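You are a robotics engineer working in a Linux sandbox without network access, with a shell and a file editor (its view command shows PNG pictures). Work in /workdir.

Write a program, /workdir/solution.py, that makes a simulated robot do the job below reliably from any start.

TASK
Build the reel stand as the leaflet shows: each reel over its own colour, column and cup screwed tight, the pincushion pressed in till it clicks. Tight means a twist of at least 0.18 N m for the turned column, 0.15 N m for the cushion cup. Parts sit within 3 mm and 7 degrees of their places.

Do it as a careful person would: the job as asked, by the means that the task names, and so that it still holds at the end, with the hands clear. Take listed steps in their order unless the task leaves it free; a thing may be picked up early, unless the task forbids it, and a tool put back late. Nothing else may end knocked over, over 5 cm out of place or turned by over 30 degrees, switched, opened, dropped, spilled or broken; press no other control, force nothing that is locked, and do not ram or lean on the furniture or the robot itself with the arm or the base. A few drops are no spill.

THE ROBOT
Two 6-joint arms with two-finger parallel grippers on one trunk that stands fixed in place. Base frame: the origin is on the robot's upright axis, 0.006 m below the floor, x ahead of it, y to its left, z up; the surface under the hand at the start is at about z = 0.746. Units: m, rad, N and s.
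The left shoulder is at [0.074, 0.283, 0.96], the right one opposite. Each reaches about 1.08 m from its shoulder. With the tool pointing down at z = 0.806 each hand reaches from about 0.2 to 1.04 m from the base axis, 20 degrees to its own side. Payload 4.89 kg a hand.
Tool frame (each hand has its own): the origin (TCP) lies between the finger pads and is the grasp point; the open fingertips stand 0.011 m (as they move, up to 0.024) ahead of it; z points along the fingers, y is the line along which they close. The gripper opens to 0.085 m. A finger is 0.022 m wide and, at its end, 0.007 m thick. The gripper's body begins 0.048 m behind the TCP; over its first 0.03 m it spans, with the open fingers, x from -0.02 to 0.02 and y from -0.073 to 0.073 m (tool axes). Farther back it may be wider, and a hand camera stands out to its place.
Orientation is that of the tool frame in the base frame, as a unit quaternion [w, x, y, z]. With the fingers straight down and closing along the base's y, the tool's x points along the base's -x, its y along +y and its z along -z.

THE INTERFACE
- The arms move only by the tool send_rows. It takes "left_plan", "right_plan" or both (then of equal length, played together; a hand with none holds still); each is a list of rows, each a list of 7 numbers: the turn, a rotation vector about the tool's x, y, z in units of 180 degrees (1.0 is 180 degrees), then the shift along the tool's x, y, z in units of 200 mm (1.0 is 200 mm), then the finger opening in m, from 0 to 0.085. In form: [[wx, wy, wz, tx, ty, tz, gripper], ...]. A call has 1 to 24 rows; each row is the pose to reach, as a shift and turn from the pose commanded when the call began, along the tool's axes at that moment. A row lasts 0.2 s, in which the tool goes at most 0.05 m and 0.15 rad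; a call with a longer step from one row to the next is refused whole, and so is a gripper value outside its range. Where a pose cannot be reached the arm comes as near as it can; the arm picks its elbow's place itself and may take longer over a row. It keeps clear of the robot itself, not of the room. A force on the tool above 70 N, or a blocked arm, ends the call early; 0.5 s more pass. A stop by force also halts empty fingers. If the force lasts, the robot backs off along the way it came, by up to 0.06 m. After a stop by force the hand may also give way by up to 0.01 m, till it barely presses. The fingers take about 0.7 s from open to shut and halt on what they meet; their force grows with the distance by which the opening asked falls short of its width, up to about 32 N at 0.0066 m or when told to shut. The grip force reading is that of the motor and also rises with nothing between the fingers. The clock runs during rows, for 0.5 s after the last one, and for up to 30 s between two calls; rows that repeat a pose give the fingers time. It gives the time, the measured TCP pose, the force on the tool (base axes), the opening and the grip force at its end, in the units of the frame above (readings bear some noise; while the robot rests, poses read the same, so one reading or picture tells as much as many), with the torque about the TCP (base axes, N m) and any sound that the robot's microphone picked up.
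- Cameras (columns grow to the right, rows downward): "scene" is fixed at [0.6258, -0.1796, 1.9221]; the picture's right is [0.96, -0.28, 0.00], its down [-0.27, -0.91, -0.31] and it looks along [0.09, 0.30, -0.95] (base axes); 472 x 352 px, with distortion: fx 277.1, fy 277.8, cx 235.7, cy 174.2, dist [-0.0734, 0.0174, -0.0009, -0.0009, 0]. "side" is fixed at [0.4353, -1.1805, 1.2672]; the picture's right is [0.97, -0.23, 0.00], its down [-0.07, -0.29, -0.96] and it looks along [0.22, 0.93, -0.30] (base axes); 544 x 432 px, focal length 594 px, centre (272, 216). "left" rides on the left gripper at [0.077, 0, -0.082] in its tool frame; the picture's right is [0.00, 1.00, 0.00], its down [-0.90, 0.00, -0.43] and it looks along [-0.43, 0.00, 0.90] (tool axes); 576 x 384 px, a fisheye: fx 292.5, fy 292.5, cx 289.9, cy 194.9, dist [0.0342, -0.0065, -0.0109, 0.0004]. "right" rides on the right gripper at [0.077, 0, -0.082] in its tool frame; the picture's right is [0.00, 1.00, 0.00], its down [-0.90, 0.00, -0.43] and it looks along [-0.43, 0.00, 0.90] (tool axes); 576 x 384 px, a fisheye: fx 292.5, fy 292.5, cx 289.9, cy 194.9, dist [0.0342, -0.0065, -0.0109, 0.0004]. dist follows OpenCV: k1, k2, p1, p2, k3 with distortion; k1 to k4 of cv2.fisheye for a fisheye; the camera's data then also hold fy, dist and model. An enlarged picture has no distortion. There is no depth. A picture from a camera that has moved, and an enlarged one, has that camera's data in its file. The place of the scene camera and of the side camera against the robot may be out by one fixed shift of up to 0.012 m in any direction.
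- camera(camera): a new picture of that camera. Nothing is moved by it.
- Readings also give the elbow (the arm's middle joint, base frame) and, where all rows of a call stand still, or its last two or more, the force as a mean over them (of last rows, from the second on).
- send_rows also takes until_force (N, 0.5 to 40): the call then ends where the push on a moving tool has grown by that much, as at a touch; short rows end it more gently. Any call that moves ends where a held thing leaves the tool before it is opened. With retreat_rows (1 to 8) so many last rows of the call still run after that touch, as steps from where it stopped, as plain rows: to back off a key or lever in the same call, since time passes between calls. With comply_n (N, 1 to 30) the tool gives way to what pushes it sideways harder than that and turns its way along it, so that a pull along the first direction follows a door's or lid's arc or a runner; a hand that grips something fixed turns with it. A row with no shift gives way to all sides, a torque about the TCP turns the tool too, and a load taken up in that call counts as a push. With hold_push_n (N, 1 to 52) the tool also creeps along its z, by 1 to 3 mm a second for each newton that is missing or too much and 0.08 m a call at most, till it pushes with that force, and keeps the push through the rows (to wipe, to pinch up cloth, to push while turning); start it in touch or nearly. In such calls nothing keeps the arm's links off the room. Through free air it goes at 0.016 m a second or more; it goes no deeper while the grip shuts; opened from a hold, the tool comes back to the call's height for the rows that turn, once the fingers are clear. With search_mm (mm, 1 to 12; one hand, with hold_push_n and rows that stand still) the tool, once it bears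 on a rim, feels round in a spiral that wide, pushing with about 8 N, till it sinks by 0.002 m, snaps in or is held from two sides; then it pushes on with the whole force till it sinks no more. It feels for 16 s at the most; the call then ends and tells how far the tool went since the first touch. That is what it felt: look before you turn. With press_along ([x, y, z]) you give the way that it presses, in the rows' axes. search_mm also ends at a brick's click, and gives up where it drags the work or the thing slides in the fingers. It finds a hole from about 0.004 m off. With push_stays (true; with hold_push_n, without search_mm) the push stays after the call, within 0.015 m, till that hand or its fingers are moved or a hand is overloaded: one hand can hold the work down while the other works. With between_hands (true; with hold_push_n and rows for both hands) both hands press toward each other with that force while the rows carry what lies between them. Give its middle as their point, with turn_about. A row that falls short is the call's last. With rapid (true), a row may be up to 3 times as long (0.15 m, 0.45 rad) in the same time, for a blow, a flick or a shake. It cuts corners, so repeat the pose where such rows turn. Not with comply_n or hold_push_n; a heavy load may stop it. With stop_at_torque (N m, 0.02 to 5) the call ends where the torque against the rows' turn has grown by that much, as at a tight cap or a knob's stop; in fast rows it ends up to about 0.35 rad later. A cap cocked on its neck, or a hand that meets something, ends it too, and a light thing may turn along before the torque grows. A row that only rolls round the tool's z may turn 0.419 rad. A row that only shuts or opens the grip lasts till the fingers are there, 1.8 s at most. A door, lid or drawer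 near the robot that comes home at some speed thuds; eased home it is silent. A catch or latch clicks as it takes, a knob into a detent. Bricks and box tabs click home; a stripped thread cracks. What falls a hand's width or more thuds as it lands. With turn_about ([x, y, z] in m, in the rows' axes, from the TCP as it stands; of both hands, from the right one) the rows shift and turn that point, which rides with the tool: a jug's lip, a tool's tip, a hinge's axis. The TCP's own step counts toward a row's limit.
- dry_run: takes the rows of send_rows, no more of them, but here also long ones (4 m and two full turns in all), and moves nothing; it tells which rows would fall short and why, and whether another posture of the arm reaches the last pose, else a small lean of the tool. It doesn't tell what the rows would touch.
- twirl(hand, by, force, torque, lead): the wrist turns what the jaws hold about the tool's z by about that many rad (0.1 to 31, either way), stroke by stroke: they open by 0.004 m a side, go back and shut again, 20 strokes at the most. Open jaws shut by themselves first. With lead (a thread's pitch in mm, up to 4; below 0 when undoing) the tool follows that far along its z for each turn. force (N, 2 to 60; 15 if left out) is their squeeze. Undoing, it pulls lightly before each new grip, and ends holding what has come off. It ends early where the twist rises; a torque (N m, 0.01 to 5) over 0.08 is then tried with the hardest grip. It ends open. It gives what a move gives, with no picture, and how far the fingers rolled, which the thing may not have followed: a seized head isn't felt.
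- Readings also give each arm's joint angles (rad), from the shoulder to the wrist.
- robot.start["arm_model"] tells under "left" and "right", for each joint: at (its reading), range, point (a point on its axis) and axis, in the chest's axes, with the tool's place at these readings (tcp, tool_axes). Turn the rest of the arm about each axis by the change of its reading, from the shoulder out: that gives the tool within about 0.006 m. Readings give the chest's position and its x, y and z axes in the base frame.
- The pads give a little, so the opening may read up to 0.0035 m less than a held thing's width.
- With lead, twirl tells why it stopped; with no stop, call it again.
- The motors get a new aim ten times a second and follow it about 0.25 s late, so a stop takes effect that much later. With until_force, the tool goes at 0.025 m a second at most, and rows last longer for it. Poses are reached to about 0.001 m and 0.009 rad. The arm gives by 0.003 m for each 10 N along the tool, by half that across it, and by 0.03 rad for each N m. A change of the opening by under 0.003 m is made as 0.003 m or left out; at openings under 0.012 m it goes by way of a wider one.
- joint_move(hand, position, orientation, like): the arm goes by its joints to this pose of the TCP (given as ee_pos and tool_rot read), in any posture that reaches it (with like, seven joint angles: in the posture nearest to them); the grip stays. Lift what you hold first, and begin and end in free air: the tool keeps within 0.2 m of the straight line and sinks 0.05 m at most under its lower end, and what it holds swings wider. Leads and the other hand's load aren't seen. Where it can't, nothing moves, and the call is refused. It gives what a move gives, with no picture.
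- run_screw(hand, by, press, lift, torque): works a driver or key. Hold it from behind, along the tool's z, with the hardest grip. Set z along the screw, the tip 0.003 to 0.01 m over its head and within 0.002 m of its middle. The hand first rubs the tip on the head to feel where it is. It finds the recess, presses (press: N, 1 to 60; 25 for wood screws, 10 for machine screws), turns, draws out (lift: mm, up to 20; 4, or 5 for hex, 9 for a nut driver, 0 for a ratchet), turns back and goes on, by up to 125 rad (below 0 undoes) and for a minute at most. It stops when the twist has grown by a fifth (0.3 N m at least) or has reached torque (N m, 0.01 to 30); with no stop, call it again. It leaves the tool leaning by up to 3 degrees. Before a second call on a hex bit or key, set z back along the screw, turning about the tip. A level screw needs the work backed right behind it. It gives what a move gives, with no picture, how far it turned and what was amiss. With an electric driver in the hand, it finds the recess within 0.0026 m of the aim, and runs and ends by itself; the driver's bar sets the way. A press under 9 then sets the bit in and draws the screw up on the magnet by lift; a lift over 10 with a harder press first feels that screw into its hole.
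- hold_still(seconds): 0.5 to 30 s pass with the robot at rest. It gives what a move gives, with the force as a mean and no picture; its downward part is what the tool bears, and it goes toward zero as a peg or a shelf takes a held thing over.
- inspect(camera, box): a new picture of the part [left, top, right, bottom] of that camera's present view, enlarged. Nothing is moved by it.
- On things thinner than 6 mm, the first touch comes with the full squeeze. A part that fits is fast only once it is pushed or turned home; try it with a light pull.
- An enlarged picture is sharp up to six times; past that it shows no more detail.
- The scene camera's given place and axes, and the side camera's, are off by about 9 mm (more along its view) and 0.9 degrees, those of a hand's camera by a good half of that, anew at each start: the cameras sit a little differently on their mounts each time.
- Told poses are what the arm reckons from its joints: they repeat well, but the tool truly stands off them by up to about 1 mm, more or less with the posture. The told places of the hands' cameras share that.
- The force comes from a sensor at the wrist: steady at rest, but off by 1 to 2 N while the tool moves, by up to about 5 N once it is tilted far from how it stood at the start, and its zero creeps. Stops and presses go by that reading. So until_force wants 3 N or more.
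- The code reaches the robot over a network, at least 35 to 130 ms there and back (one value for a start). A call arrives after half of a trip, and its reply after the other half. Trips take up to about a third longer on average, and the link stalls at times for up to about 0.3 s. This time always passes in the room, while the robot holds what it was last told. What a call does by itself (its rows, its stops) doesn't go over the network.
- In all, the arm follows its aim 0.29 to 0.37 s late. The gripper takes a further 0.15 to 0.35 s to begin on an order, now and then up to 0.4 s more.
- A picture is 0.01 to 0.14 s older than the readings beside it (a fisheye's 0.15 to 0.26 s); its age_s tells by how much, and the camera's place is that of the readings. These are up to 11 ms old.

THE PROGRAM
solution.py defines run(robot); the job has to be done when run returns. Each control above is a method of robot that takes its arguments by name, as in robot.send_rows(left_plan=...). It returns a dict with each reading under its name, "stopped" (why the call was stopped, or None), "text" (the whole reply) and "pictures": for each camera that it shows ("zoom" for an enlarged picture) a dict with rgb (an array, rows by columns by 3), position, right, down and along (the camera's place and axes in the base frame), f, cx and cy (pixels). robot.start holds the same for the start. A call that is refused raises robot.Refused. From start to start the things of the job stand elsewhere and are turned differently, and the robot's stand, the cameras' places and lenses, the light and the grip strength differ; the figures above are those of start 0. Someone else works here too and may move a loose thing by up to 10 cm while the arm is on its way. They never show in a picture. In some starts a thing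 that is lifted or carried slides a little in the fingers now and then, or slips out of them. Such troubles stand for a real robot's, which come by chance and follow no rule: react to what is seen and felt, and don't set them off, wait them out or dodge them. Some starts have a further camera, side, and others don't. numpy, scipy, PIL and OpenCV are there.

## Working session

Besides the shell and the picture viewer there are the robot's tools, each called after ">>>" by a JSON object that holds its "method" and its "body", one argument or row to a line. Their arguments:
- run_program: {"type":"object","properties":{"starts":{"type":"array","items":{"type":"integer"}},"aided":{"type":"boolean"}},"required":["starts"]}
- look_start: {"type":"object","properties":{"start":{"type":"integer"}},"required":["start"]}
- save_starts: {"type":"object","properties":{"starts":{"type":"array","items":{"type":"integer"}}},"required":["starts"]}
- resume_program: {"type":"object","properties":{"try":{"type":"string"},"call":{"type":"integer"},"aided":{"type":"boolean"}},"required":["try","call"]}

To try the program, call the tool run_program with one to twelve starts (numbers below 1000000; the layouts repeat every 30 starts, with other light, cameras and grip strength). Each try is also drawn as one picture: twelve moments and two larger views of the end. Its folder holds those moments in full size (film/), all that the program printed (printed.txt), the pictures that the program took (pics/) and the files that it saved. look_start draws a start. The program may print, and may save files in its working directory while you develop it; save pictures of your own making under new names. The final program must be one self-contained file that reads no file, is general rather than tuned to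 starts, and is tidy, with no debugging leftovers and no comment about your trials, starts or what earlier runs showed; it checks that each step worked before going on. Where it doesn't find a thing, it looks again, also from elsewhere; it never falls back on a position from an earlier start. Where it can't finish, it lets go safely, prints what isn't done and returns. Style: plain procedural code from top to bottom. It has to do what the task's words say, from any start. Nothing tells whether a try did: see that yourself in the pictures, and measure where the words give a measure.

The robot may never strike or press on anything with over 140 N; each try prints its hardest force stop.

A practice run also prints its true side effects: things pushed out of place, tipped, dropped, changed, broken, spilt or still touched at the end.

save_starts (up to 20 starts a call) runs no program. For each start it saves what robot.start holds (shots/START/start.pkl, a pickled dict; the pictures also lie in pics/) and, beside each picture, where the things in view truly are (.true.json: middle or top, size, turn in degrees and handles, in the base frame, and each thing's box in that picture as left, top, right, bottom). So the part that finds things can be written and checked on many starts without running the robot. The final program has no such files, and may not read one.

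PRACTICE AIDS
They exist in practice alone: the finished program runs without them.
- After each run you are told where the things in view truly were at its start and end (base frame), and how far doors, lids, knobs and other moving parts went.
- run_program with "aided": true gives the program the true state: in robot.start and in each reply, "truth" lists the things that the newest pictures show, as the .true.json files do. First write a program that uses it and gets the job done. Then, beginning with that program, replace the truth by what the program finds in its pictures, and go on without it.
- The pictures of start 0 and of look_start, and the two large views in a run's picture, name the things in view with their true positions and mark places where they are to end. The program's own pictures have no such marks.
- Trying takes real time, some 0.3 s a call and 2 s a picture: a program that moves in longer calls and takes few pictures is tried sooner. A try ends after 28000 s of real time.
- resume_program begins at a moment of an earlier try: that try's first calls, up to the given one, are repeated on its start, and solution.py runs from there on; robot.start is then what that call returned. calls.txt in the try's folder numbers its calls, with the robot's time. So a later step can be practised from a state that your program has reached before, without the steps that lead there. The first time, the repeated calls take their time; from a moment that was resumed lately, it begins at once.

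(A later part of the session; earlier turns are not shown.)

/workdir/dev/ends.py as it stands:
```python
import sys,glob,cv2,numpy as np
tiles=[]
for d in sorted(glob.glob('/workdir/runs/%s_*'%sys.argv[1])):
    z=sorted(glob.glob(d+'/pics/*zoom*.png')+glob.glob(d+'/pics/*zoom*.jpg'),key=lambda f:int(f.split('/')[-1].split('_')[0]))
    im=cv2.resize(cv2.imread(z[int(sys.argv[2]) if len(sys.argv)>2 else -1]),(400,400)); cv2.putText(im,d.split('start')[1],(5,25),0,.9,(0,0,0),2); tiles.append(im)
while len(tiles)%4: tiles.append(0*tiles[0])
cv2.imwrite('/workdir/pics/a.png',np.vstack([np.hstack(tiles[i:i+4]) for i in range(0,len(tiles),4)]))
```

>>> {"method": "run_program", "body": {
  "starts": [274,275,276,277,278,279,280,281,282,283,284,285]
}}

```text
start 274: the program ran to its end; ended at 1066 s after 433 calls; force stops 0; side effects: none; picture: runs/039_start274/film.png
truly, at the start (base frame, m): iron foot middle [0.721, 0.278, 0.78], turned -49.0 degrees; brass washer middle [0.681, 0.423, 0.749], turned 59.0 degrees; reel tier middle [0.791, 0.527, 0.759], turned -89.0 degrees; button dish middle [0.576, 0.632, 0.751], turned -179.0 degrees; reel pin middle [0.874, 0.114, 0.773], turned -78.0 degrees; cotton reel middle [0.761, -0.1, 0.762], turned -151.0 degrees; reel pin middle [0.923, 0.125, 0.773], turned -78.0 degrees; cotton reel middle [0.771, 0.123, 0.762], turned 5.0 degrees; reel pin middle [0.885, 0.066, 0.773], turned -78.0 degrees; cotton reel middle [0.886, 0.161, 0.762], turned -163.0 degrees; reel pin middle [0.933, 0.076, 0.773], turned -78.0 degrees; cotton reel middle [0.915, -0.18, 0.749], turned 11.0 degrees; turned column middle [0.881, 0.344, 0.758], turned -128.0 degrees; cushion cup middle [0.581, 0.456, 0.753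], turned -27.0 degrees; velvet pincushion middle [0.892, -0.089, 0.762], turned 15.0 degrees
truly, at the end (base frame, m): iron foot middle [0.721, 0.278, 0.78], turned -49.0 degrees; brass washer middle [0.721, 0.278, 0.771], turned 29.0 degrees; reel tier middle [0.72, 0.278, 0.79], turned -105.0 degrees; button dish middle [0.721, 0.277, 0.876], turned -153.0 degrees; reel pin middle [0.765, 0.304, 0.805], turned -63.0 degrees; cotton reel middle [0.695, 0.322, 0.808], turned -137.0 degrees; reel pin middle [0.675, 0.253, 0.805], turned -81.0 degrees; cotton reel middle [0.675, 0.253, 0.808], turned 35.0 degrees; reel pin middle [0.695, 0.323, 0.805], turned -78.0 degrees; cotton reel middle [0.746, 0.233, 0.808], turned -133.0 degrees; reel pin middle [0.746, 0.233, 0.805], turned -20.0 degrees; cotton reel middle [0.765, 0.304, 0.808], turned -163.0 degrees; turned column middle [0.721, 0.278, 0.844], turned 46.0 degrees; cushion cup middle [0.721, 0.278, 0.893], turned -56.0 degrees; velvet pincushion middle [0.721, 0.278, 0.919], turned 44.0 degrees
The reel stand is built.

start 275: the program ran to its end; ended at 1192 s after 468 calls; force stops 0; side effects: none; picture: runs/039_start275/film.png
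truly, at the start (base frame, m): iron foot middle [0.703, -0.084, 0.787], turned 70.0 degrees; brass washer middle [0.834, 0.151, 0.755], turned -54.0 degrees; reel tier middle [0.887, 0.27, 0.765], turned -98.0 degrees; button dish middle [0.749, 0.387, 0.757], turned -61.0 degrees; reel pin middle [0.831, -0.192, 0.78], turned -98.0 degrees; cotton reel middle [0.749, -0.388, 0.768], turned -40.0 degrees; reel pin middle [0.88, -0.198, 0.78], turned -98.0 degrees; cotton reel middle [0.643, -0.339, 0.768], turned 5.0 degrees; reel pin middle [0.824, -0.241, 0.78], turned -98.0 degrees; cotton reel middle [0.593, -0.394, 0.756], turned 81.0 degrees; reel pin middle [0.874, -0.248, 0.78], turned -98.0 degrees; cotton reel middle [0.946, -0.276, 0.758], turned 100.0 degrees; turned column middle [0.942, -0.181, 0.754], turned -16.0 degrees; cushion cup middle [0.674, 0.314, 0.759], turned -47.0 degrees; velvet pincushion middle [0.8, -0.316, 0.769], turned 35.0 degrees; grey work board middle [0.807, -0.032, 0.752], turned -98.0 degrees
truly, at the end (base frame, m): iron foot middle [0.703, -0.084, 0.787], turned 70.0 degrees; brass washer middle [0.704, -0.084, 0.777], turned -84.0 degrees; reel tier middle [0.704, -0.084, 0.796], turned -135.0 degrees; button dish middle [0.704, -0.083, 0.882], turned -37.0 degrees; reel pin middle [0.755, -0.084, 0.812], turned -85.0 degrees; cotton reel middle [0.703, -0.032, 0.814], turned 35.0 degrees; reel pin middle [0.652, -0.083, 0.812], turned -83.0 degrees; cotton reel middle [0.651, -0.084, 0.814], turned 35.0 degrees; reel pin middle [0.703, -0.032, 0.812], turned -38.0 degrees; cotton reel middle [0.704, -0.135, 0.814], turned 94.0 degrees; reel pin middle [0.704, -0.135, 0.812], turned -40.0 degrees; cotton reel middle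 [0.755, -0.084, 0.814], turned -15.0 degrees; turned column middle [0.703, -0.084, 0.85], turned -42.0 degrees; cushion cup middle [0.703, -0.084, 0.899], turned -92.0 degrees; velvet pincushion middle [0.703, -0.084, 0.926], turned 51.0 degrees
The reel stand is built.

start 276: the program ran to its end; ended at 1043 s after 426 calls; force stops 0; side effects: none; picture: runs/039_start276/film.png
truly, at the start (base frame, m): iron foot middle [0.694, 0.328, 0.79], turned 95.0 degrees; brass washer middle [0.575, 0.539, 0.759], turned 21.0 degrees; reel tier middle [0.58, 0.764, 0.768], turned 32.0 degrees; button dish middle [0.408, 0.575, 0.751], turned -60.0 degrees; reel pin middle [0.855, 0.301, 0.783], turned -56.0 degrees; cotton reel middle [0.905, 0.027, 0.771], turned -148.0 degrees; reel pin middle [0.897, 0.328, 0.783], turned -56.0 degrees; cotton reel middle [0.878, 0.074, 0.771], turned -84.0 degrees; reel pin middle [0.883, 0.259, 0.783], turned -56.0 degrees; cotton reel middle [0.727, 0.214, 0.771], turned -136.0 degrees; reel pin middle [0.925, 0.287, 0.783], turned -56.0 degrees; cotton reel middle [0.939, 0.105, 0.771], turned -73.0 degrees; turned column middle [0.755, 0.559, 0.768], turned -106.0 degrees; cushion cup middle [0.412, 0.695, 0.772], turned 108.0 degrees; velvet pincushion middle [0.714, 0.12, 0.765], turned -3.0 degrees; grey work board middle [0.732, 0.404, 0.755], turned -56.0 degrees
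truly, at the end (base frame, m): iron foot middle [0.678, 0.35, 0.79], turned 95.0 degrees; brass washer middle [0.678, 0.35, 0.781], turned -25.0 degrees; reel tier middle [0.678, 0.351, 0.799], turned -15.0 degrees; button dish middle [0.678, 0.351, 0.886], turned -110.0 degrees; reel pin middle [0.723, 0.376, 0.815], turned -40.0 degrees; cotton reel middle [0.634, 0.325, 0.817], turned -118.0 degrees; reel pin middle [0.634, 0.325, 0.815], turned -41.0 degrees; cotton reel middle [0.704, 0.305, 0.817], turned -114.0 degrees; reel pin middle [0.652, 0.395, 0.815], turned -86.0 degrees; cotton reel middle [0.723, 0.376, 0.817], turned -122.0 degrees; reel pin middle [0.704, 0.306, 0.815], turned -87.0 degrees; cotton reel middle [0.652, 0.395, 0.817], turned -88.0 degrees; turned column middle [0.678, 0.35, 0.853], turned 22.0 degrees; cushion cup middle [0.678, 0.35, 0.902], turned 51.0 degrees; velvet pincushion middle [0.678, 0.35, 0.929], turned -11.0 degrees
The reel stand is built.

start 277: the program ran to its end; ended at 1198 s after 460 calls; force stops 0; side effects: none; picture: runs/039_start277/film.png
truly, at the start (base frame, m): iron foot middle [0.643, -0.149, 0.777], turned -141.0 degrees; brass washer middle [0.834, -0.047, 0.746], turned 97.0 degrees; reel tier middle [0.819, 0.185, 0.756], turned 73.0 degrees; button dish middle [0.682, 0.31, 0.738], turned 64.0 degrees; reel pin middle [0.749, -0.298, 0.77], turned -105.0 degrees; cotton reel middle [0.57, -0.372, 0.759], turned -89.0 degrees; reel pin middle [0.797, -0.31, 0.77], turned -105.0 degrees; cotton reel middle [0.655, -0.458, 0.759], turned -80.0 degrees; reel pin middle [0.736, -0.346, 0.77], turned -105.0 degrees; cotton reel middle [0.674, -0.337, 0.759], turned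 152.0 degrees; reel pin middle [0.784, -0.359, 0.77], turned -105.0 degrees; cotton reel middle [0.635, -0.527, 0.759], turned 16.0 degrees; turned column middle [0.865, -0.126, 0.755], turned -70.0 degrees; cushion cup middle [0.651, 0.183, 0.75], turned 95.0 degrees; velvet pincushion middle [0.718, -0.003, 0.759], turned -96.0 degrees; grey work board middle [0.745, -0.136, 0.743], turned -105.0 degrees
truly, at the end (base frame, m): iron foot middle [0.643, -0.149, 0.777], turned -141.0 degrees; brass washer middle [0.643, -0.149, 0.768], turned 111.0 degrees; reel tier middle [0.643, -0.149, 0.787], turned 0.0 degrees; button dish middle [0.644, -0.149, 0.873], turned 33.0 degrees; reel pin middle [0.679, -0.185, 0.802], turned -135.0 degrees; cotton reel middle [0.605, -0.185, 0.805], turned -60.0 degrees; reel pin middle [0.606, -0.112, 0.802], turned -120.0 degrees; cotton reel middle [0.679, -0.185, 0.805], turned -88.0 degrees; reel pin middle [0.68, -0.113, 0.802], turned -77.0 degrees; cotton reel middle [0.679, -0.113, 0.805], turned -179.0 degrees; reel pin middle [0.605, -0.185, 0.802], turned -91.0 degrees; cotton reel middle [0.606, -0.111, 0.805], turned 8.0 degrees; turned column middle [0.643, -0.149, 0.841], turned -171.0 degrees; cushion cup middle [0.643, -0.149, 0.89], turned 37.0 degrees; velvet pincushion middle [0.643, -0.149, 0.916], turned -110.0 degrees
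The reel stand is built.

start 278: the program ran to its end; ended at 1141 s after 447 calls; force stops 0; side effects: none; picture: runs/039_start278/film.png
truly, at the start (base frame, m): iron foot middle [0.395, -0.003, 0.79], turned -100.0 degrees; brass washer middle [0.37, 0.217, 0.749], turned 48.0 degrees; reel tier middle [0.603, 0.389, 0.769], turned -126.0 degrees; button dish middle [0.408, 0.305, 0.761], turned -164.0 degrees; reel pin middle [0.547, -0.158, 0.784], turned -93.0 degrees; cotton reel middle [0.454, -0.41, 0.772], turned -55.0 degrees; reel pin middle [0.597, -0.161, 0.784], turned -93.0 degrees; cotton reel middle [0.372, -0.229, 0.772], turned -72.0 degrees; reel pin middle [0.544, -0.208, 0.784], turned -93.0 degrees; cotton reel middle [0.394, -0.297, 0.772], turned 78.0 degrees; reel pin middle [0.594, -0.21, 0.784], turned -93.0 degrees; cotton reel middle [0.554, -0.311, 0.772], turned 24.0 degrees; turned column middle [0.482, 0.161, 0.768], turned 154.0 degrees; cushion cup middle [0.424, 0.447, 0.763], turned 13.0 degrees; velvet pincushion middle [0.522, -0.442, 0.763], turned -88.0 degrees; green shorts middle [0.784, 0.105, 0.777], its own corners (two of the hem, then the upper outer ends) [[0.83, 0.063, 0.746], [0.816, 0.174, 0.746], [0.84, 0.189, 0.77], [0.873, 0.058, 0.749]], the middle of its top edge [0.797, 0.19, 0.79], 20% lying open
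truly, at the end (base frame, m): iron foot middle [0.436, -0.012, 0.79], turned -114.0 degrees; brass washer middle [0.436, -0.011, 0.781], turned -6.0 degrees; reel tier middle [0.436, -0.012, 0.8], turned -165.0 degrees; button dish middle [0.435, -0.012, 0.886], turned 102.0 degrees; reel pin middle [0.481, -0.038, 0.815], turned 178.0 degrees; cotton reel middle [0.461, 0.033, 0.818], turned 5.0 degrees; reel pin middle [0.391, 0.014, 0.815], turned -123.0 degrees; cotton reel middle [0.391, 0.013, 0.818], turned -87.0 degrees; reel pin middle [0.462, 0.033, 0.815], turned -78.0 degrees; cotton reel middle [0.41, -0.057, 0.818], turned 123.0 degrees; reel pin middle [0.41, -0.057, 0.815], turned -63.0 degrees; cotton reel middle [0.48, -0.038, 0.818], turned 24.0 degrees; turned column middle [0.436, -0.012, 0.854], turned -31.0 degrees; cushion cup middle [0.436, -0.012, 0.903], turned -62.0 degrees; velvet pincushion middle [0.436, -0.012, 0.929], turned 32.0 degrees
The reel stand is built.

start 279: the program ran to its end; ended at 1224 s after 493 calls; force stops 0; side effects: none; picture: runs/039_start279/film.png
truly, at the start (base frame, m): iron foot middle [0.781, 0.295, 0.777], turned 101.0 degrees; brass washer middle [0.714, 0.41, 0.746], turned -83.0 degrees; reel tier middle [0.722, 0.576, 0.755], turned -77.0 degrees; button dish middle [0.489, 0.617, 0.738], turned -66.0 degrees; reel pin middle [0.832, 0.125, 0.77], turned -77.0 degrees; cotton reel middle [0.962, 0.048, 0.746], turned -79.0 degrees; reel pin middle [0.881, 0.136, 0.77], turned -77.0 degrees; cotton reel middle [0.883, 0.037, 0.758], turned -5.0 degrees; reel pin middle [0.843, 0.076, 0.77], turned -77.0 degrees; cotton reel middle [0.836, -0.102, 0.758], turned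 113.0 degrees; reel pin middle [0.892, 0.087, 0.77], turned -77.0 degrees; cotton reel middle [0.775, -0.111, 0.758], turned 135.0 degrees; turned column middle [0.926, 0.197, 0.751], turned -89.0 degrees; cushion cup middle [0.672, 0.69, 0.749], turned -74.0 degrees; velvet pincushion middle [0.661, -0.088, 0.752], turned 106.0 degrees; grey work board middle [0.753, 0.265, 0.742], turned -77.0 degrees
truly, at the end (base frame, m): iron foot middle [0.694, 0.19, 0.777], turned 86.0 degrees; brass washer middle [0.693, 0.19, 0.768], turned -99.0 degrees; reel tier middle [0.694, 0.19, 0.786], turned -120.0 degrees; button dish middle [0.694, 0.191, 0.873], turned -119.0 degrees; reel pin middle [0.744, 0.204, 0.802], turned -77.0 degrees; cotton reel middle [0.68, 0.241, 0.804], turned 78.0 degrees; reel pin middle [0.644, 0.176, 0.802], turned -81.0 degrees; cotton reel middle [0.644, 0.177, 0.804], turned 40.0 degrees; reel pin middle [0.68, 0.24, 0.802], turned -124.0 degrees; cotton reel middle [0.708, 0.141, 0.804], turned 68.0 degrees; reel pin middle [0.708, 0.14, 0.802], turned -18.0 degrees; cotton reel middle [0.744, 0.204, 0.804], turned 153.0 degrees; turned column middle [0.694, 0.19, 0.84], turned -29.0 degrees; cushion cup middle [0.694, 0.19, 0.889], turned -136.0 degrees; velvet pincushion middle [0.694, 0.19, 0.916], turned 117.0 degrees
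The reel stand is built.

start 280: the program ran to its end; ended at 1203 s after 468 calls; force stops 0; side effects: none; picture: runs/039_start280/film.png
truly, at the start (base frame, m): iron foot middle [0.755, 0.086, 0.792], turned 151.0 degrees; brass washer middle [0.678, -0.043, 0.761], turned -40.0 degrees; reel tier middle [0.872, 0.346, 0.771], turned -102.0 degrees; button dish middle [0.74, 0.356, 0.763], turned -125.0 degrees; reel pin middle [0.78, -0.11, 0.785], turned -102.0 degrees; cotton reel middle [0.682, -0.282, 0.774], turned 2.0 degrees; reel pin middle [0.829, -0.12, 0.785], turned -102.0 degrees; cotton reel middle [0.548, -0.243, 0.764], turned 101.0 degrees; reel pin middle [0.769, -0.159, 0.785], turned -102.0 degrees; cotton reel middle [0.708, -0.354, 0.774], turned -158.0 degrees; reel pin middle [0.818, -0.169, 0.785], turned -102.0 degrees; cotton reel middle [0.628, -0.289, 0.774], turned -145.0 degrees; turned column middle [0.814, 0.194, 0.77], turned -171.0 degrees; cushion cup middle [0.761, 0.501, 0.765], turned 127.0 degrees; velvet pincushion middle [0.768, -0.221, 0.774], turned 151.0 degrees; grey work board middle [0.768, 0.051, 0.758], turned -102.0 degrees
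truly, at the end (base frame, m): iron foot middle [0.711, 0.079, 0.792], turned 150.0 degrees; brass washer middle [0.712, 0.079, 0.783], turned -41.0 degrees; reel tier middle [0.711, 0.079, 0.802], turned -122.0 degrees; button dish middle [0.711, 0.08, 0.888], turned -57.0 degrees; reel pin middle [0.761, 0.091, 0.817], turned -180.0 degrees; cotton reel middle [0.698, 0.129, 0.82], turned 91.0 degrees; reel pin middle [0.66, 0.067, 0.817], turned -89.0 degrees; cotton reel middle [0.66, 0.067, 0.82], turned 145.0 degrees; reel pin middle [0.699, 0.129, 0.817], turned -45.0 degrees; cotton reel middle [0.724, 0.029, 0.82], turned -54.0 degrees; reel pin middle [0.723, 0.029, 0.817], turned -30.0 degrees; cotton reel middle [0.76, 0.091, 0.82], turned -116.0 degrees; turned column middle [0.711, 0.079, 0.855], turned 17.0 degrees; cushion cup middle [0.711, 0.079, 0.904], turned 70.0 degrees; velvet pincushion middle [0.711, 0.079, 0.931], turned 180.0 degrees
The reel stand is built.

start 281: the program ran to its end; ended at 1115 s after 454 calls; force stops 0; side effects: none; picture: runs/039_start281/film.png
truly, at the start (base frame, m): iron foot middle [0.649, 0.119, 0.786], turned 140.0 degrees; brass washer middle [0.73, 0.271, 0.755], turned -156.0 degrees; reel tier middle [0.792, 0.479, 0.764], turned -82.0 degrees; button dish middle [0.649, 0.359, 0.757], turned -82.0 degrees; reel pin middle [0.841, -0.01, 0.779], turned -82.0 degrees; cotton reel middle [0.807, -0.136, 0.767], turned 141.0 degrees; reel pin middle [0.89, -0.003, 0.779], turned -82.0 degrees; cotton reel middle [0.727, -0.314, 0.757], turned -134.0 degrees; reel pin middle [0.848, -0.059, 0.779], turned -82.0 degrees; cotton reel middle [0.834, 0.035, 0.767], turned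 16.0 degrees; reel pin middle [0.898, -0.052, 0.779], turned -82.0 degrees; cotton reel middle [0.724, -0.039, 0.767], turned -40.0 degrees; turned column middle [0.877, 0.262, 0.764], turned -33.0 degrees; cushion cup middle [0.57, 0.561, 0.758], turned 24.0 degrees; velvet pincushion middle [0.733, -0.125, 0.768], turned -11.0 degrees
truly, at the end (base frame, m): iron foot middle [0.701, 0.111, 0.786], turned 124.0 degrees; brass washer middle [0.701, 0.11, 0.777], turned -171.0 degrees; reel tier middle [0.701, 0.11, 0.795], turned -105.0 degrees; button dish middle [0.701, 0.11, 0.882], turned -98.0 degrees; reel pin middle [0.746, 0.136, 0.811], turned -68.0 degrees; cotton reel middle [0.675, 0.154, 0.813], turned -114.0 degrees; reel pin middle [0.656, 0.084, 0.811], turned -67.0 degrees; cotton reel middle [0.655, 0.084, 0.813], turned -14.0 degrees; reel pin middle [0.675, 0.155, 0.811], turned -68.0 degrees; cotton reel middle [0.726, 0.066, 0.813], turned 31.0 degrees; reel pin middle [0.727, 0.066, 0.811], turned -11.0 degrees; cotton reel middle [0.746, 0.136, 0.813], turned 4.0 degrees; turned column middle [0.701, 0.111, 0.849], turned 143.0 degrees; cushion cup middle [0.701, 0.111, 0.898], turned -32.0 degrees; velvet pincushion middle [0.701, 0.111, 0.925], turned 4.0 degrees
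The reel stand is built.

start 282: the program ran to its end; ended at 1182 s after 473 calls; force stops 0; side effects: none; picture: runs/039_start282/film.png
truly, at the start (base frame, m): iron foot middle [0.896, -0.059, 0.793], turned 88.0 degrees; brass washer middle [0.756, 0.053, 0.762], turned -64.0 degrees; reel tier middle [0.874, 0.2, 0.771], turned 84.0 degrees; button dish middle [0.66, 0.127, 0.754], turned -17.0 degrees; reel pin middle [0.834, -0.311, 0.786], turned -95.0 degrees; cotton reel middle [0.692, -0.474, 0.774], turned -93.0 degrees; reel pin middle [0.884, -0.315, 0.786], turned -95.0 degrees; cotton reel middle [0.798, -0.496, 0.774], turned -151.0 degrees; reel pin middle [0.83, -0.361, 0.786], turned -95.0 degrees; cotton reel middle [0.645, -0.226, 0.764], turned -96.0 degrees; reel pin middle [0.88, -0.365, 0.786], turned -95.0 degrees; cotton reel middle [0.776, -0.379, 0.774], turned 154.0 degrees; turned column middle [0.765, -0.267, 0.771], turned 178.0 degrees; cushion cup middle [0.747, 0.239, 0.775], turned 32.0 degrees; velvet pincushion middle [0.658, -0.416, 0.775], turned -175.0 degrees; grey work board middle [0.802, -0.153, 0.758], turned -95.0 degrees
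truly, at the end (base frame, m): iron foot middle [0.732, -0.087, 0.793], turned 88.0 degrees; brass washer middle [0.732, -0.086, 0.784], turned -84.0 degrees; reel tier middle [0.732, -0.086, 0.802], turned 75.0 degrees; button dish middle [0.733, -0.087, 0.889], turned 10.0 degrees; reel pin middle [0.776, -0.06, 0.818], turned -80.0 degrees; cotton reel middle [0.757, -0.131, 0.82], turned -108.0 degrees; reel pin middle [0.687, -0.112, 0.818], turned -64.0 degrees; cotton reel middle [0.776, -0.061, 0.82], turned -106.0 degrees; reel pin middle [0.706, -0.041, 0.818], turned -124.0 degrees; cotton reel middle [0.705, -0.041, 0.82], turned -112.0 degrees; reel pin middle [0.757, -0.131, 0.818], turned -109.0 degrees; cotton reel middle [0.686, -0.112, 0.82], turned 169.0 degrees; turned column middle [0.732, -0.087, 0.856], turned -25.0 degrees; cushion cup middle [0.732, -0.087, 0.905], turned 2.0 degrees; velvet pincushion middle [0.732, -0.087, 0.932], turned -145.0 degrees
The reel stand is built.

start 283: the program ran to its end; ended at 1087 s after 439 calls; force stops 0; side effects: none; picture: runs/039_start283/film.png
truly, at the start (base frame, m): iron foot middle [0.69, 0.077, 0.795], turned -3.0 degrees; brass washer middle [0.589, -0.065, 0.759], turned 69.0 degrees; reel tier middle [0.867, 0.394, 0.773], turned 72.0 degrees; button dish middle [0.667, 0.366, 0.761], turned -135.0 degrees; reel pin middle [0.77, -0.138, 0.788], turned -101.0 degrees; cotton reel middle [0.62, -0.125, 0.776], turned 140.0 degrees; reel pin middle [0.819, -0.148, 0.788], turned -101.0 degrees; cotton reel middle [0.618, -0.208, 0.776], turned -87.0 degrees; reel pin middle [0.76, -0.187, 0.788], turned -101.0 degrees; cotton reel middle [0.621, -0.372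, 0.776], turned -80.0 degrees; reel pin middle [0.809, -0.197, 0.788], turned -101.0 degrees; cotton reel middle [0.755, -0.09, 0.776], turned -77.0 degrees; turned column middle [0.757, 0.178, 0.773], turned -52.0 degrees; cushion cup middle [0.753, 0.47, 0.767], turned 92.0 degrees; velvet pincushion middle [0.527, -0.247, 0.77], turned 27.0 degrees; grey work board middle [0.756, 0.023, 0.76], turned -101.0 degrees
truly, at the end (base frame, m): iron foot middle [0.682, 0.039, 0.795], turned -3.0 degrees; brass washer middle [0.682, 0.039, 0.786], turned 70.0 degrees; reel tier middle [0.683, 0.04, 0.804], turned 42.0 degrees; button dish middle [0.682, 0.039, 0.891], turned -156.0 degrees; reel pin middle [0.735, 0.038, 0.82], turned -161.0 degrees; cotton reel middle [0.681, -0.013, 0.822], turned -175.0 degrees; reel pin middle [0.631, 0.042, 0.82], turned -86.0 degrees; cotton reel middle [0.734, 0.038, 0.822], turned -72.0 degrees; reel pin middle [0.685, 0.091, 0.82], turned -43.0 degrees; cotton reel middle [0.685, 0.091, 0.822], turned 10.0 degrees; reel pin middle [0.681, -0.013, 0.82], turned -57.0 degrees; cotton reel middle [0.63, 0.041, 0.822], turned -135.0 degrees; turned column middle [0.682, 0.039, 0.858], turned 161.0 degrees; cushion cup middle [0.682, 0.039, 0.907], turned 34.0 degrees; velvet pincushion middle [0.682, 0.039, 0.934], turned 38.0 degrees
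The reel stand is built.

start 284: the program ran to its end; ended at 1231 s after 484 calls; force stops 0; side effects: none; picture: runs/039_start284/film.png
truly, at the start (base frame, m): iron foot middle [0.831, 0.155, 0.786], turned 8.0 degrees; brass washer middle [0.87, 0.258, 0.754], turned -7.0 degrees; reel tier middle [0.839, 0.47, 0.764], turned 28.0 degrees; button dish middle [0.686, 0.499, 0.746], turned -178.0 degrees; reel pin middle [0.862, -0.1, 0.779], turned -86.0 degrees; cotton reel middle [0.851, -0.187, 0.767], turned 85.0 degrees; reel pin middle [0.912, -0.096, 0.779], turned -86.0 degrees; cotton reel middle [0.733, -0.37, 0.767], turned 59.0 degrees; reel pin middle [0.865, -0.15, 0.779], turned -86.0 degrees; cotton reel middle [0.635, 0.088, 0.755], turned 90.0 degrees; reel pin middle [0.915, -0.146, 0.779], turned -86.0 degrees; cotton reel middle [0.913, -0.191, 0.767], turned 159.0 degrees; turned column middle [0.759, 0.241, 0.764], turned -144.0 degrees; cushion cup middle [0.607, 0.405, 0.758], turned -23.0 degrees; velvet pincushion middle [0.602, -0.026, 0.758], turned 167.0 degrees
truly, at the end (base frame, m): iron foot middle [0.763, 0.019, 0.786], turned -7.0 degrees; brass washer middle [0.763, 0.02, 0.776], turned -23.0 degrees; reel tier middle [0.763, 0.019, 0.795], turned -15.0 degrees; button dish middle [0.763, 0.019, 0.881], turned 140.0 degrees; reel pin middle [0.809, 0.045, 0.811], turned -146.0 degrees; cotton reel middle [0.718, -0.007, 0.813], turned 40.0 degrees; reel pin middle [0.718, -0.007, 0.811], turned -87.0 degrees; cotton reel middle [0.789, -0.025, 0.813], turned 29.0 degrees; reel pin middle [0.737, 0.064, 0.811], turned 17.0 degrees; cotton reel middle [0.809, 0.045, 0.813], turned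 93.0 degrees; reel pin middle [0.789, -0.026, 0.811], turned -10.0 degrees; cotton reel middle [0.737, 0.064, 0.813], turned -171.0 degrees; turned column middle [0.763, 0.019, 0.849], turned 62.0 degrees; cushion cup middle [0.763, 0.019, 0.898], turned -64.0 degrees; velvet pincushion middle [0.763, 0.019, 0.925], turned 137.0 degrees
The reel stand is built.

start 285: the program ran to its end; ended at 1272 s after 512 calls; force stops 0; side effects: none; picture: runs/039_start285/film.png
truly, at the start (base frame, m): iron foot middle [0.818, -0.11, 0.779], turned 138.0 degrees; brass washer middle [0.649, 0.133, 0.746], turned 77.0 degrees; reel tier middle [0.845, 0.294, 0.757], turned -79.0 degrees; button dish middle [0.705, 0.318, 0.749], turned 82.0 degrees; reel pin middle [0.822, -0.231, 0.772], turned -92.0 degrees; cotton reel middle [0.764, -0.254, 0.76], turned -143.0 degrees; reel pin middle [0.872, -0.233, 0.772], turned -92.0 degrees; cotton reel middle [0.84, -0.403, 0.76], turned -80.0 degrees; reel pin middle [0.821, -0.281, 0.772], turned -92.0 degrees; cotton reel middle [0.623, -0.291, 0.75], turned -175.0 degrees; reel pin middle [0.871, -0.283, 0.772], turned -92.0 degrees; cotton reel middle [0.629, -0.182, 0.75], turned -25.0 degrees; turned column middle [0.909, 0.069, 0.756], turned -135.0 degrees; cushion cup middle [0.619, 0.291, 0.751], turned -3.0 degrees; velvet pincushion middle [0.564, -0.457, 0.751], turned 76.0 degrees; grey work board middle [0.782, -0.075, 0.744], turned -92.0 degrees
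truly, at the end (base frame, m): iron foot middle [0.752, -0.043, 0.779], turned 153.0 degrees; brass washer middle [0.753, -0.043, 0.769], turned 70.0 degrees; reel tier middle [0.752, -0.043, 0.788], turned -105.0 degrees; button dish middle [0.752, -0.043, 0.874], turned 51.0 degrees; reel pin middle [0.797, -0.017, 0.804], turned -79.0 degrees; cotton reel middle [0.726, 0.002, 0.806], turned -173.0 degrees; reel pin middle [0.707, -0.069, 0.804], turned -78.0 degrees; cotton reel middle [0.707, -0.069, 0.806], turned -65.0 degrees; reel pin middle [0.726, 0.002, 0.804], turned -121.0 degrees; cotton reel middle [0.778, -0.087, 0.806], turned 140.0 degrees; reel pin middle [0.778, -0.088, 0.804], turned -122.0 degrees; cotton reel middle [0.797, -0.018, 0.806], turned 5.0 degrees; turned column middle [0.752, -0.043, 0.842], turned 69.0 degrees; cushion cup middle [0.752, -0.043, 0.891], turned -44.0 degrees; velvet pincushion middle [0.752, -0.043, 0.918], turned 52.0 degrees
The reel stand is built.
```

```bash
cd /workdir && md5sum solution.py /tmp/clean39.py && wc -l solution.py && grep -nE "open\(|truth|imwrite|pickle|np\.save|np\.load" solution.py; python3 dev/ends.py 039; ls -la pics/a.png
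```

```text
bcdaaf5881a54125dfda224e46d25e58  solution.py
bcdaaf5881a54125dfda224e46d25e58  /tmp/clean39.py
1645 solution.py
-rw-r--r-- 1 agent agent 3055005 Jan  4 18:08 pics/a.png
```

View /workdir/pics/a.png

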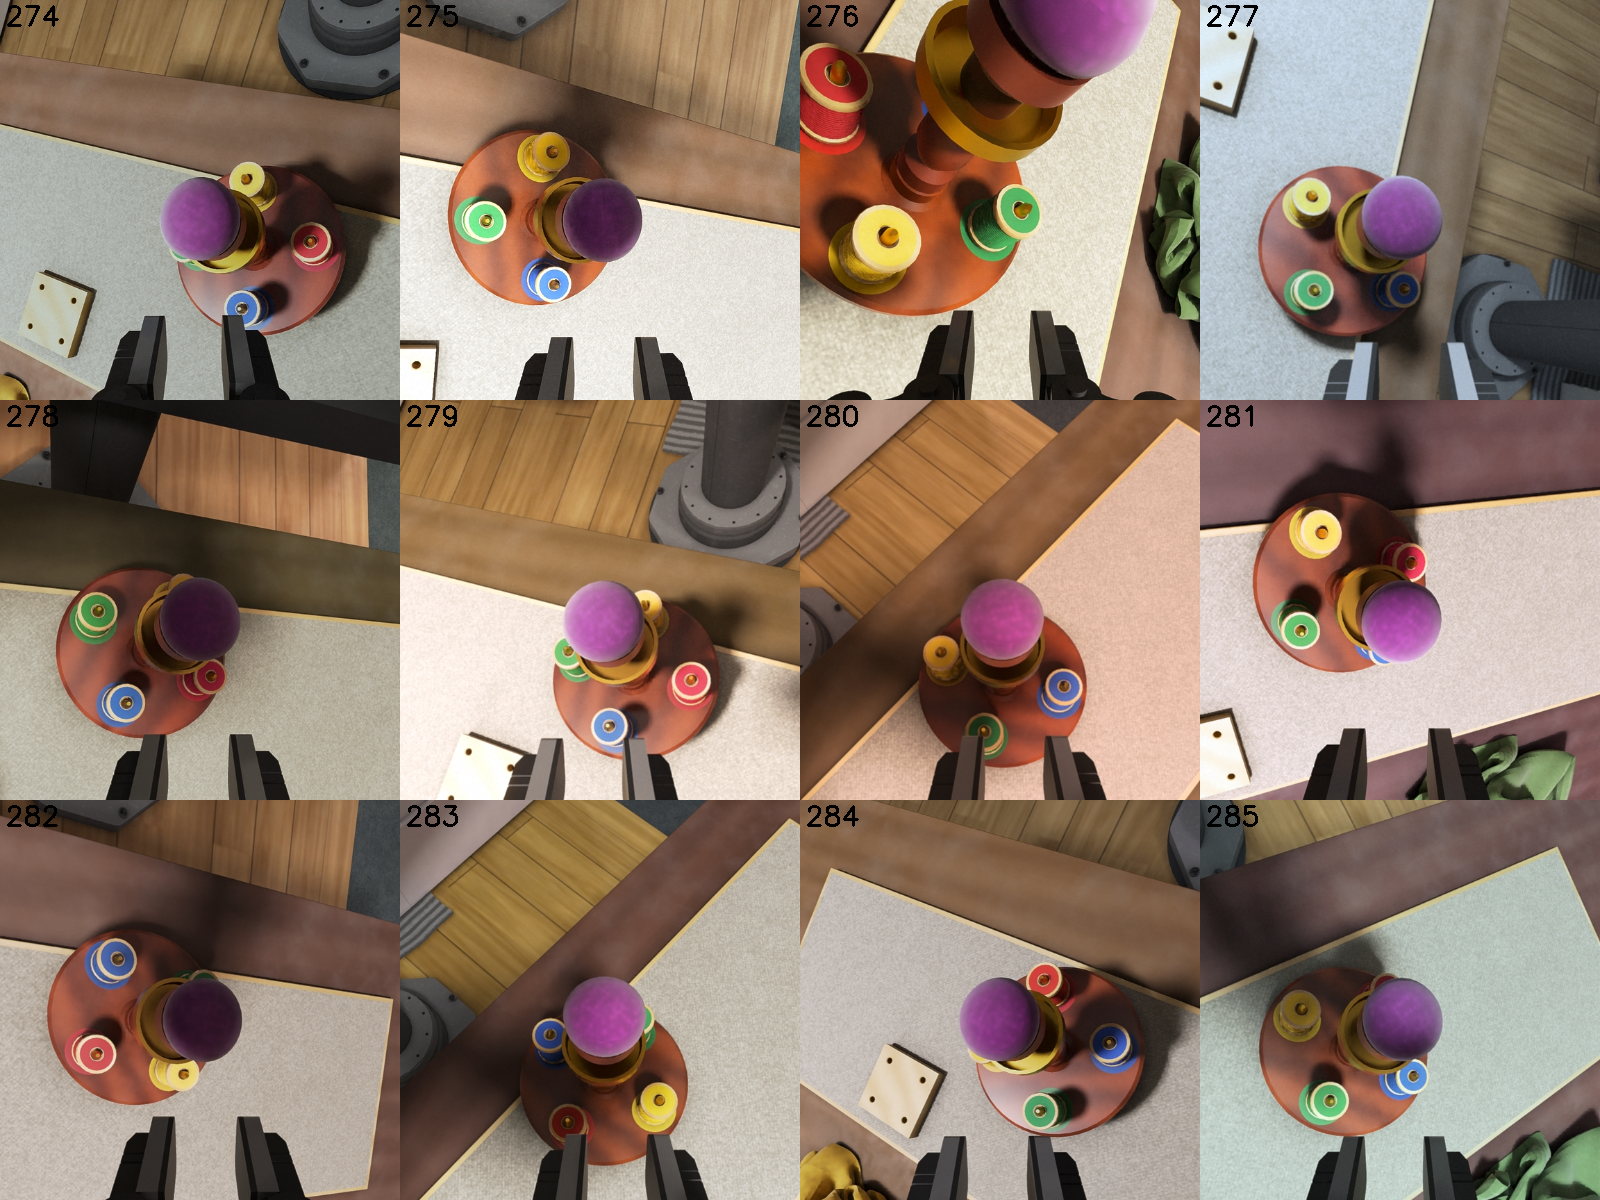

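```bash
cd /workdir && cat dev/ends.py; ls; ls tries 2>/dev/null | tail -30
```

```text
import sys,glob,cv2,numpy as np
tiles=[]
for d in sorted(glob.glob('/workdir/runs/%s_*'%sys.argv[1])):
    z=sorted(glob.glob(d+'/pics/*zoom*.png')+glob.glob(d+'/pics/*zoom*.jpg'),key=lambda f:int(f.split('/')[-1].split('_')[0]))
    im=cv2.resize(cv2.imread(z[int(sys.argv[2]) if len(sys.argv)>2 else -1]),(400,400)); cv2.putText(im,d.split('start')[1],(5,25),0,.9,(0,0,0),2); tiles.append(im)
while len(tiles)%4: tiles.append(0*tiles[0])
cv2.imwrite('/workdir/pics/a.png',np.vstack([np.hstack(tiles[i:i+4]) for i in range(0,len(tiles),4)]))
dev
log.txt
pics
runs
shots
show.py
show2.py
solution.py
start0
```

```bash
cd /workdir && ls -d runs/039_*; d=$(ls -d runs/039_* | head -1); ls $d; head -20 $d/calls.txt | cut -c1-220; for d in runs/039_*/; do echo $d $(wc -l < $d/calls.txt) $(ls $d/pics | grep -c zoom) "$(tail -1 $d/calls.txt | cut -c1-80)" "| $(cat $d/printed.txt | tr '\n' ' ' | cut -c1-300)"; done; cat dev/zooms.py
```

```text
runs/039_start274
runs/039_start275
runs/039_start276
runs/039_start277
runs/039_start278
runs/039_start279
runs/039_start280
runs/039_start281
runs/039_start282
runs/039_start283
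runs/039_start284
runs/039_start285
calls.txt
film
film.png
pics
printed.txt
solution.py
1 1.9 s send_rows
2 5.3 s send_rows
3 5.4 s camera
4 8.1 s send_rows
5 8.1 s inspect
6 10.4 s send_rows
7 10.4 s inspect
8 12.5 s send_rows
9 12.6 s inspect
10 14.9 s send_rows
11 15.0 s inspect
12 17.0 s send_rows
13 17.1 s inspect
14 19.4 s send_rows
15 19.4 s inspect
16 21.7 s send_rows
17 21.8 s inspect
18 23.8 s send_rows
19 23.9 s inspect
20 26.4 s send_rows
runs/039_start274/ 433 276 433 1065.8 s send_rows | The reel stand is built. 
runs/039_start275/ 468 296 468 1192.3 s send_rows | The reel stand is built. 
runs/039_start276/ 426 270 426 1043.1 s send_rows | The reel stand is built. 
runs/039_start277/ 460 306 460 1197.9 s send_rows | The reel stand is built. 
runs/039_start278/ 447 286 447 1141.1 s send_rows | The reel stand is built. 
runs/039_start279/ 493 320 493 1224.2 s send_rows | The reel stand is built. 
runs/039_start280/ 468 300 468 1202.5 s send_rows | The reel stand is built. 
runs/039_start281/ 454 282 454 1115.5 s send_rows | The reel stand is built. 
runs/039_start282/ 473 306 473 1182.2 s send_rows | The reel stand is built. 
runs/039_start283/ 439 278 439 1087.0 s send_rows | The reel stand is built. 
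runs/039_start284/ 484 310 484 1231.4 s send_rows | The reel stand is built. 
runs/039_start285/ 512 330 512 1271.9 s send_rows | The reel stand is built. 
import sys,glob,cv2,numpy as np
run,lo,hi=sys.argv[1],int(sys.argv[2]),int(sys.argv[3]); S=int(sys.argv[4]) if len(sys.argv)>4 else 160
fs=[f for f in sorted(glob.glob('/workdir/runs/%s/pics/*_zoom.png'%run)) if lo<=int(f.split('/')[-1].split('_')[0])<=hi]
cols=1440//S; M=np.zeros((S*((len(fs)+cols-1)//cols),S*cols,3),'u1')
for i,f in enumerate(fs):
    m=cv2.resize(cv2.imread(f),(S,S),interpolation=cv2.INTER_AREA); cv2.putText(m,f.split('/')[-1].split('_')[0],(2,14),0,.5,(255,0,255),2)
    M[i//cols*S:i//cols*S+S,i%cols*S:i%cols*S+S]=m
cv2.imwrite('/workdir/pics/a.png',M)
```

```bash
cd /workdir && for d in runs/039_*/; do echo $d; grep -iE "slip|left the|thud|drop|fell|crack|stopped" $d/calls.txt | cut -c1-160 | head -5; done
```

```text
runs/039_start274/
runs/039_start275/
runs/039_start276/
runs/039_start277/
runs/039_start278/
runs/039_start279/
runs/039_start280/
runs/039_start281/
runs/039_start282/
runs/039_start283/
runs/039_start284/
runs/039_start285/
```

```bash
cd /workdir && python3 dev/zooms.py 039_start285 0 600 110 && cp pics/a.png pics/z285.png && python3 dev/zooms.py 039_start279 0 600 110 && cp pics/a.png pics/z279.png
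```

```text
(no output)
```

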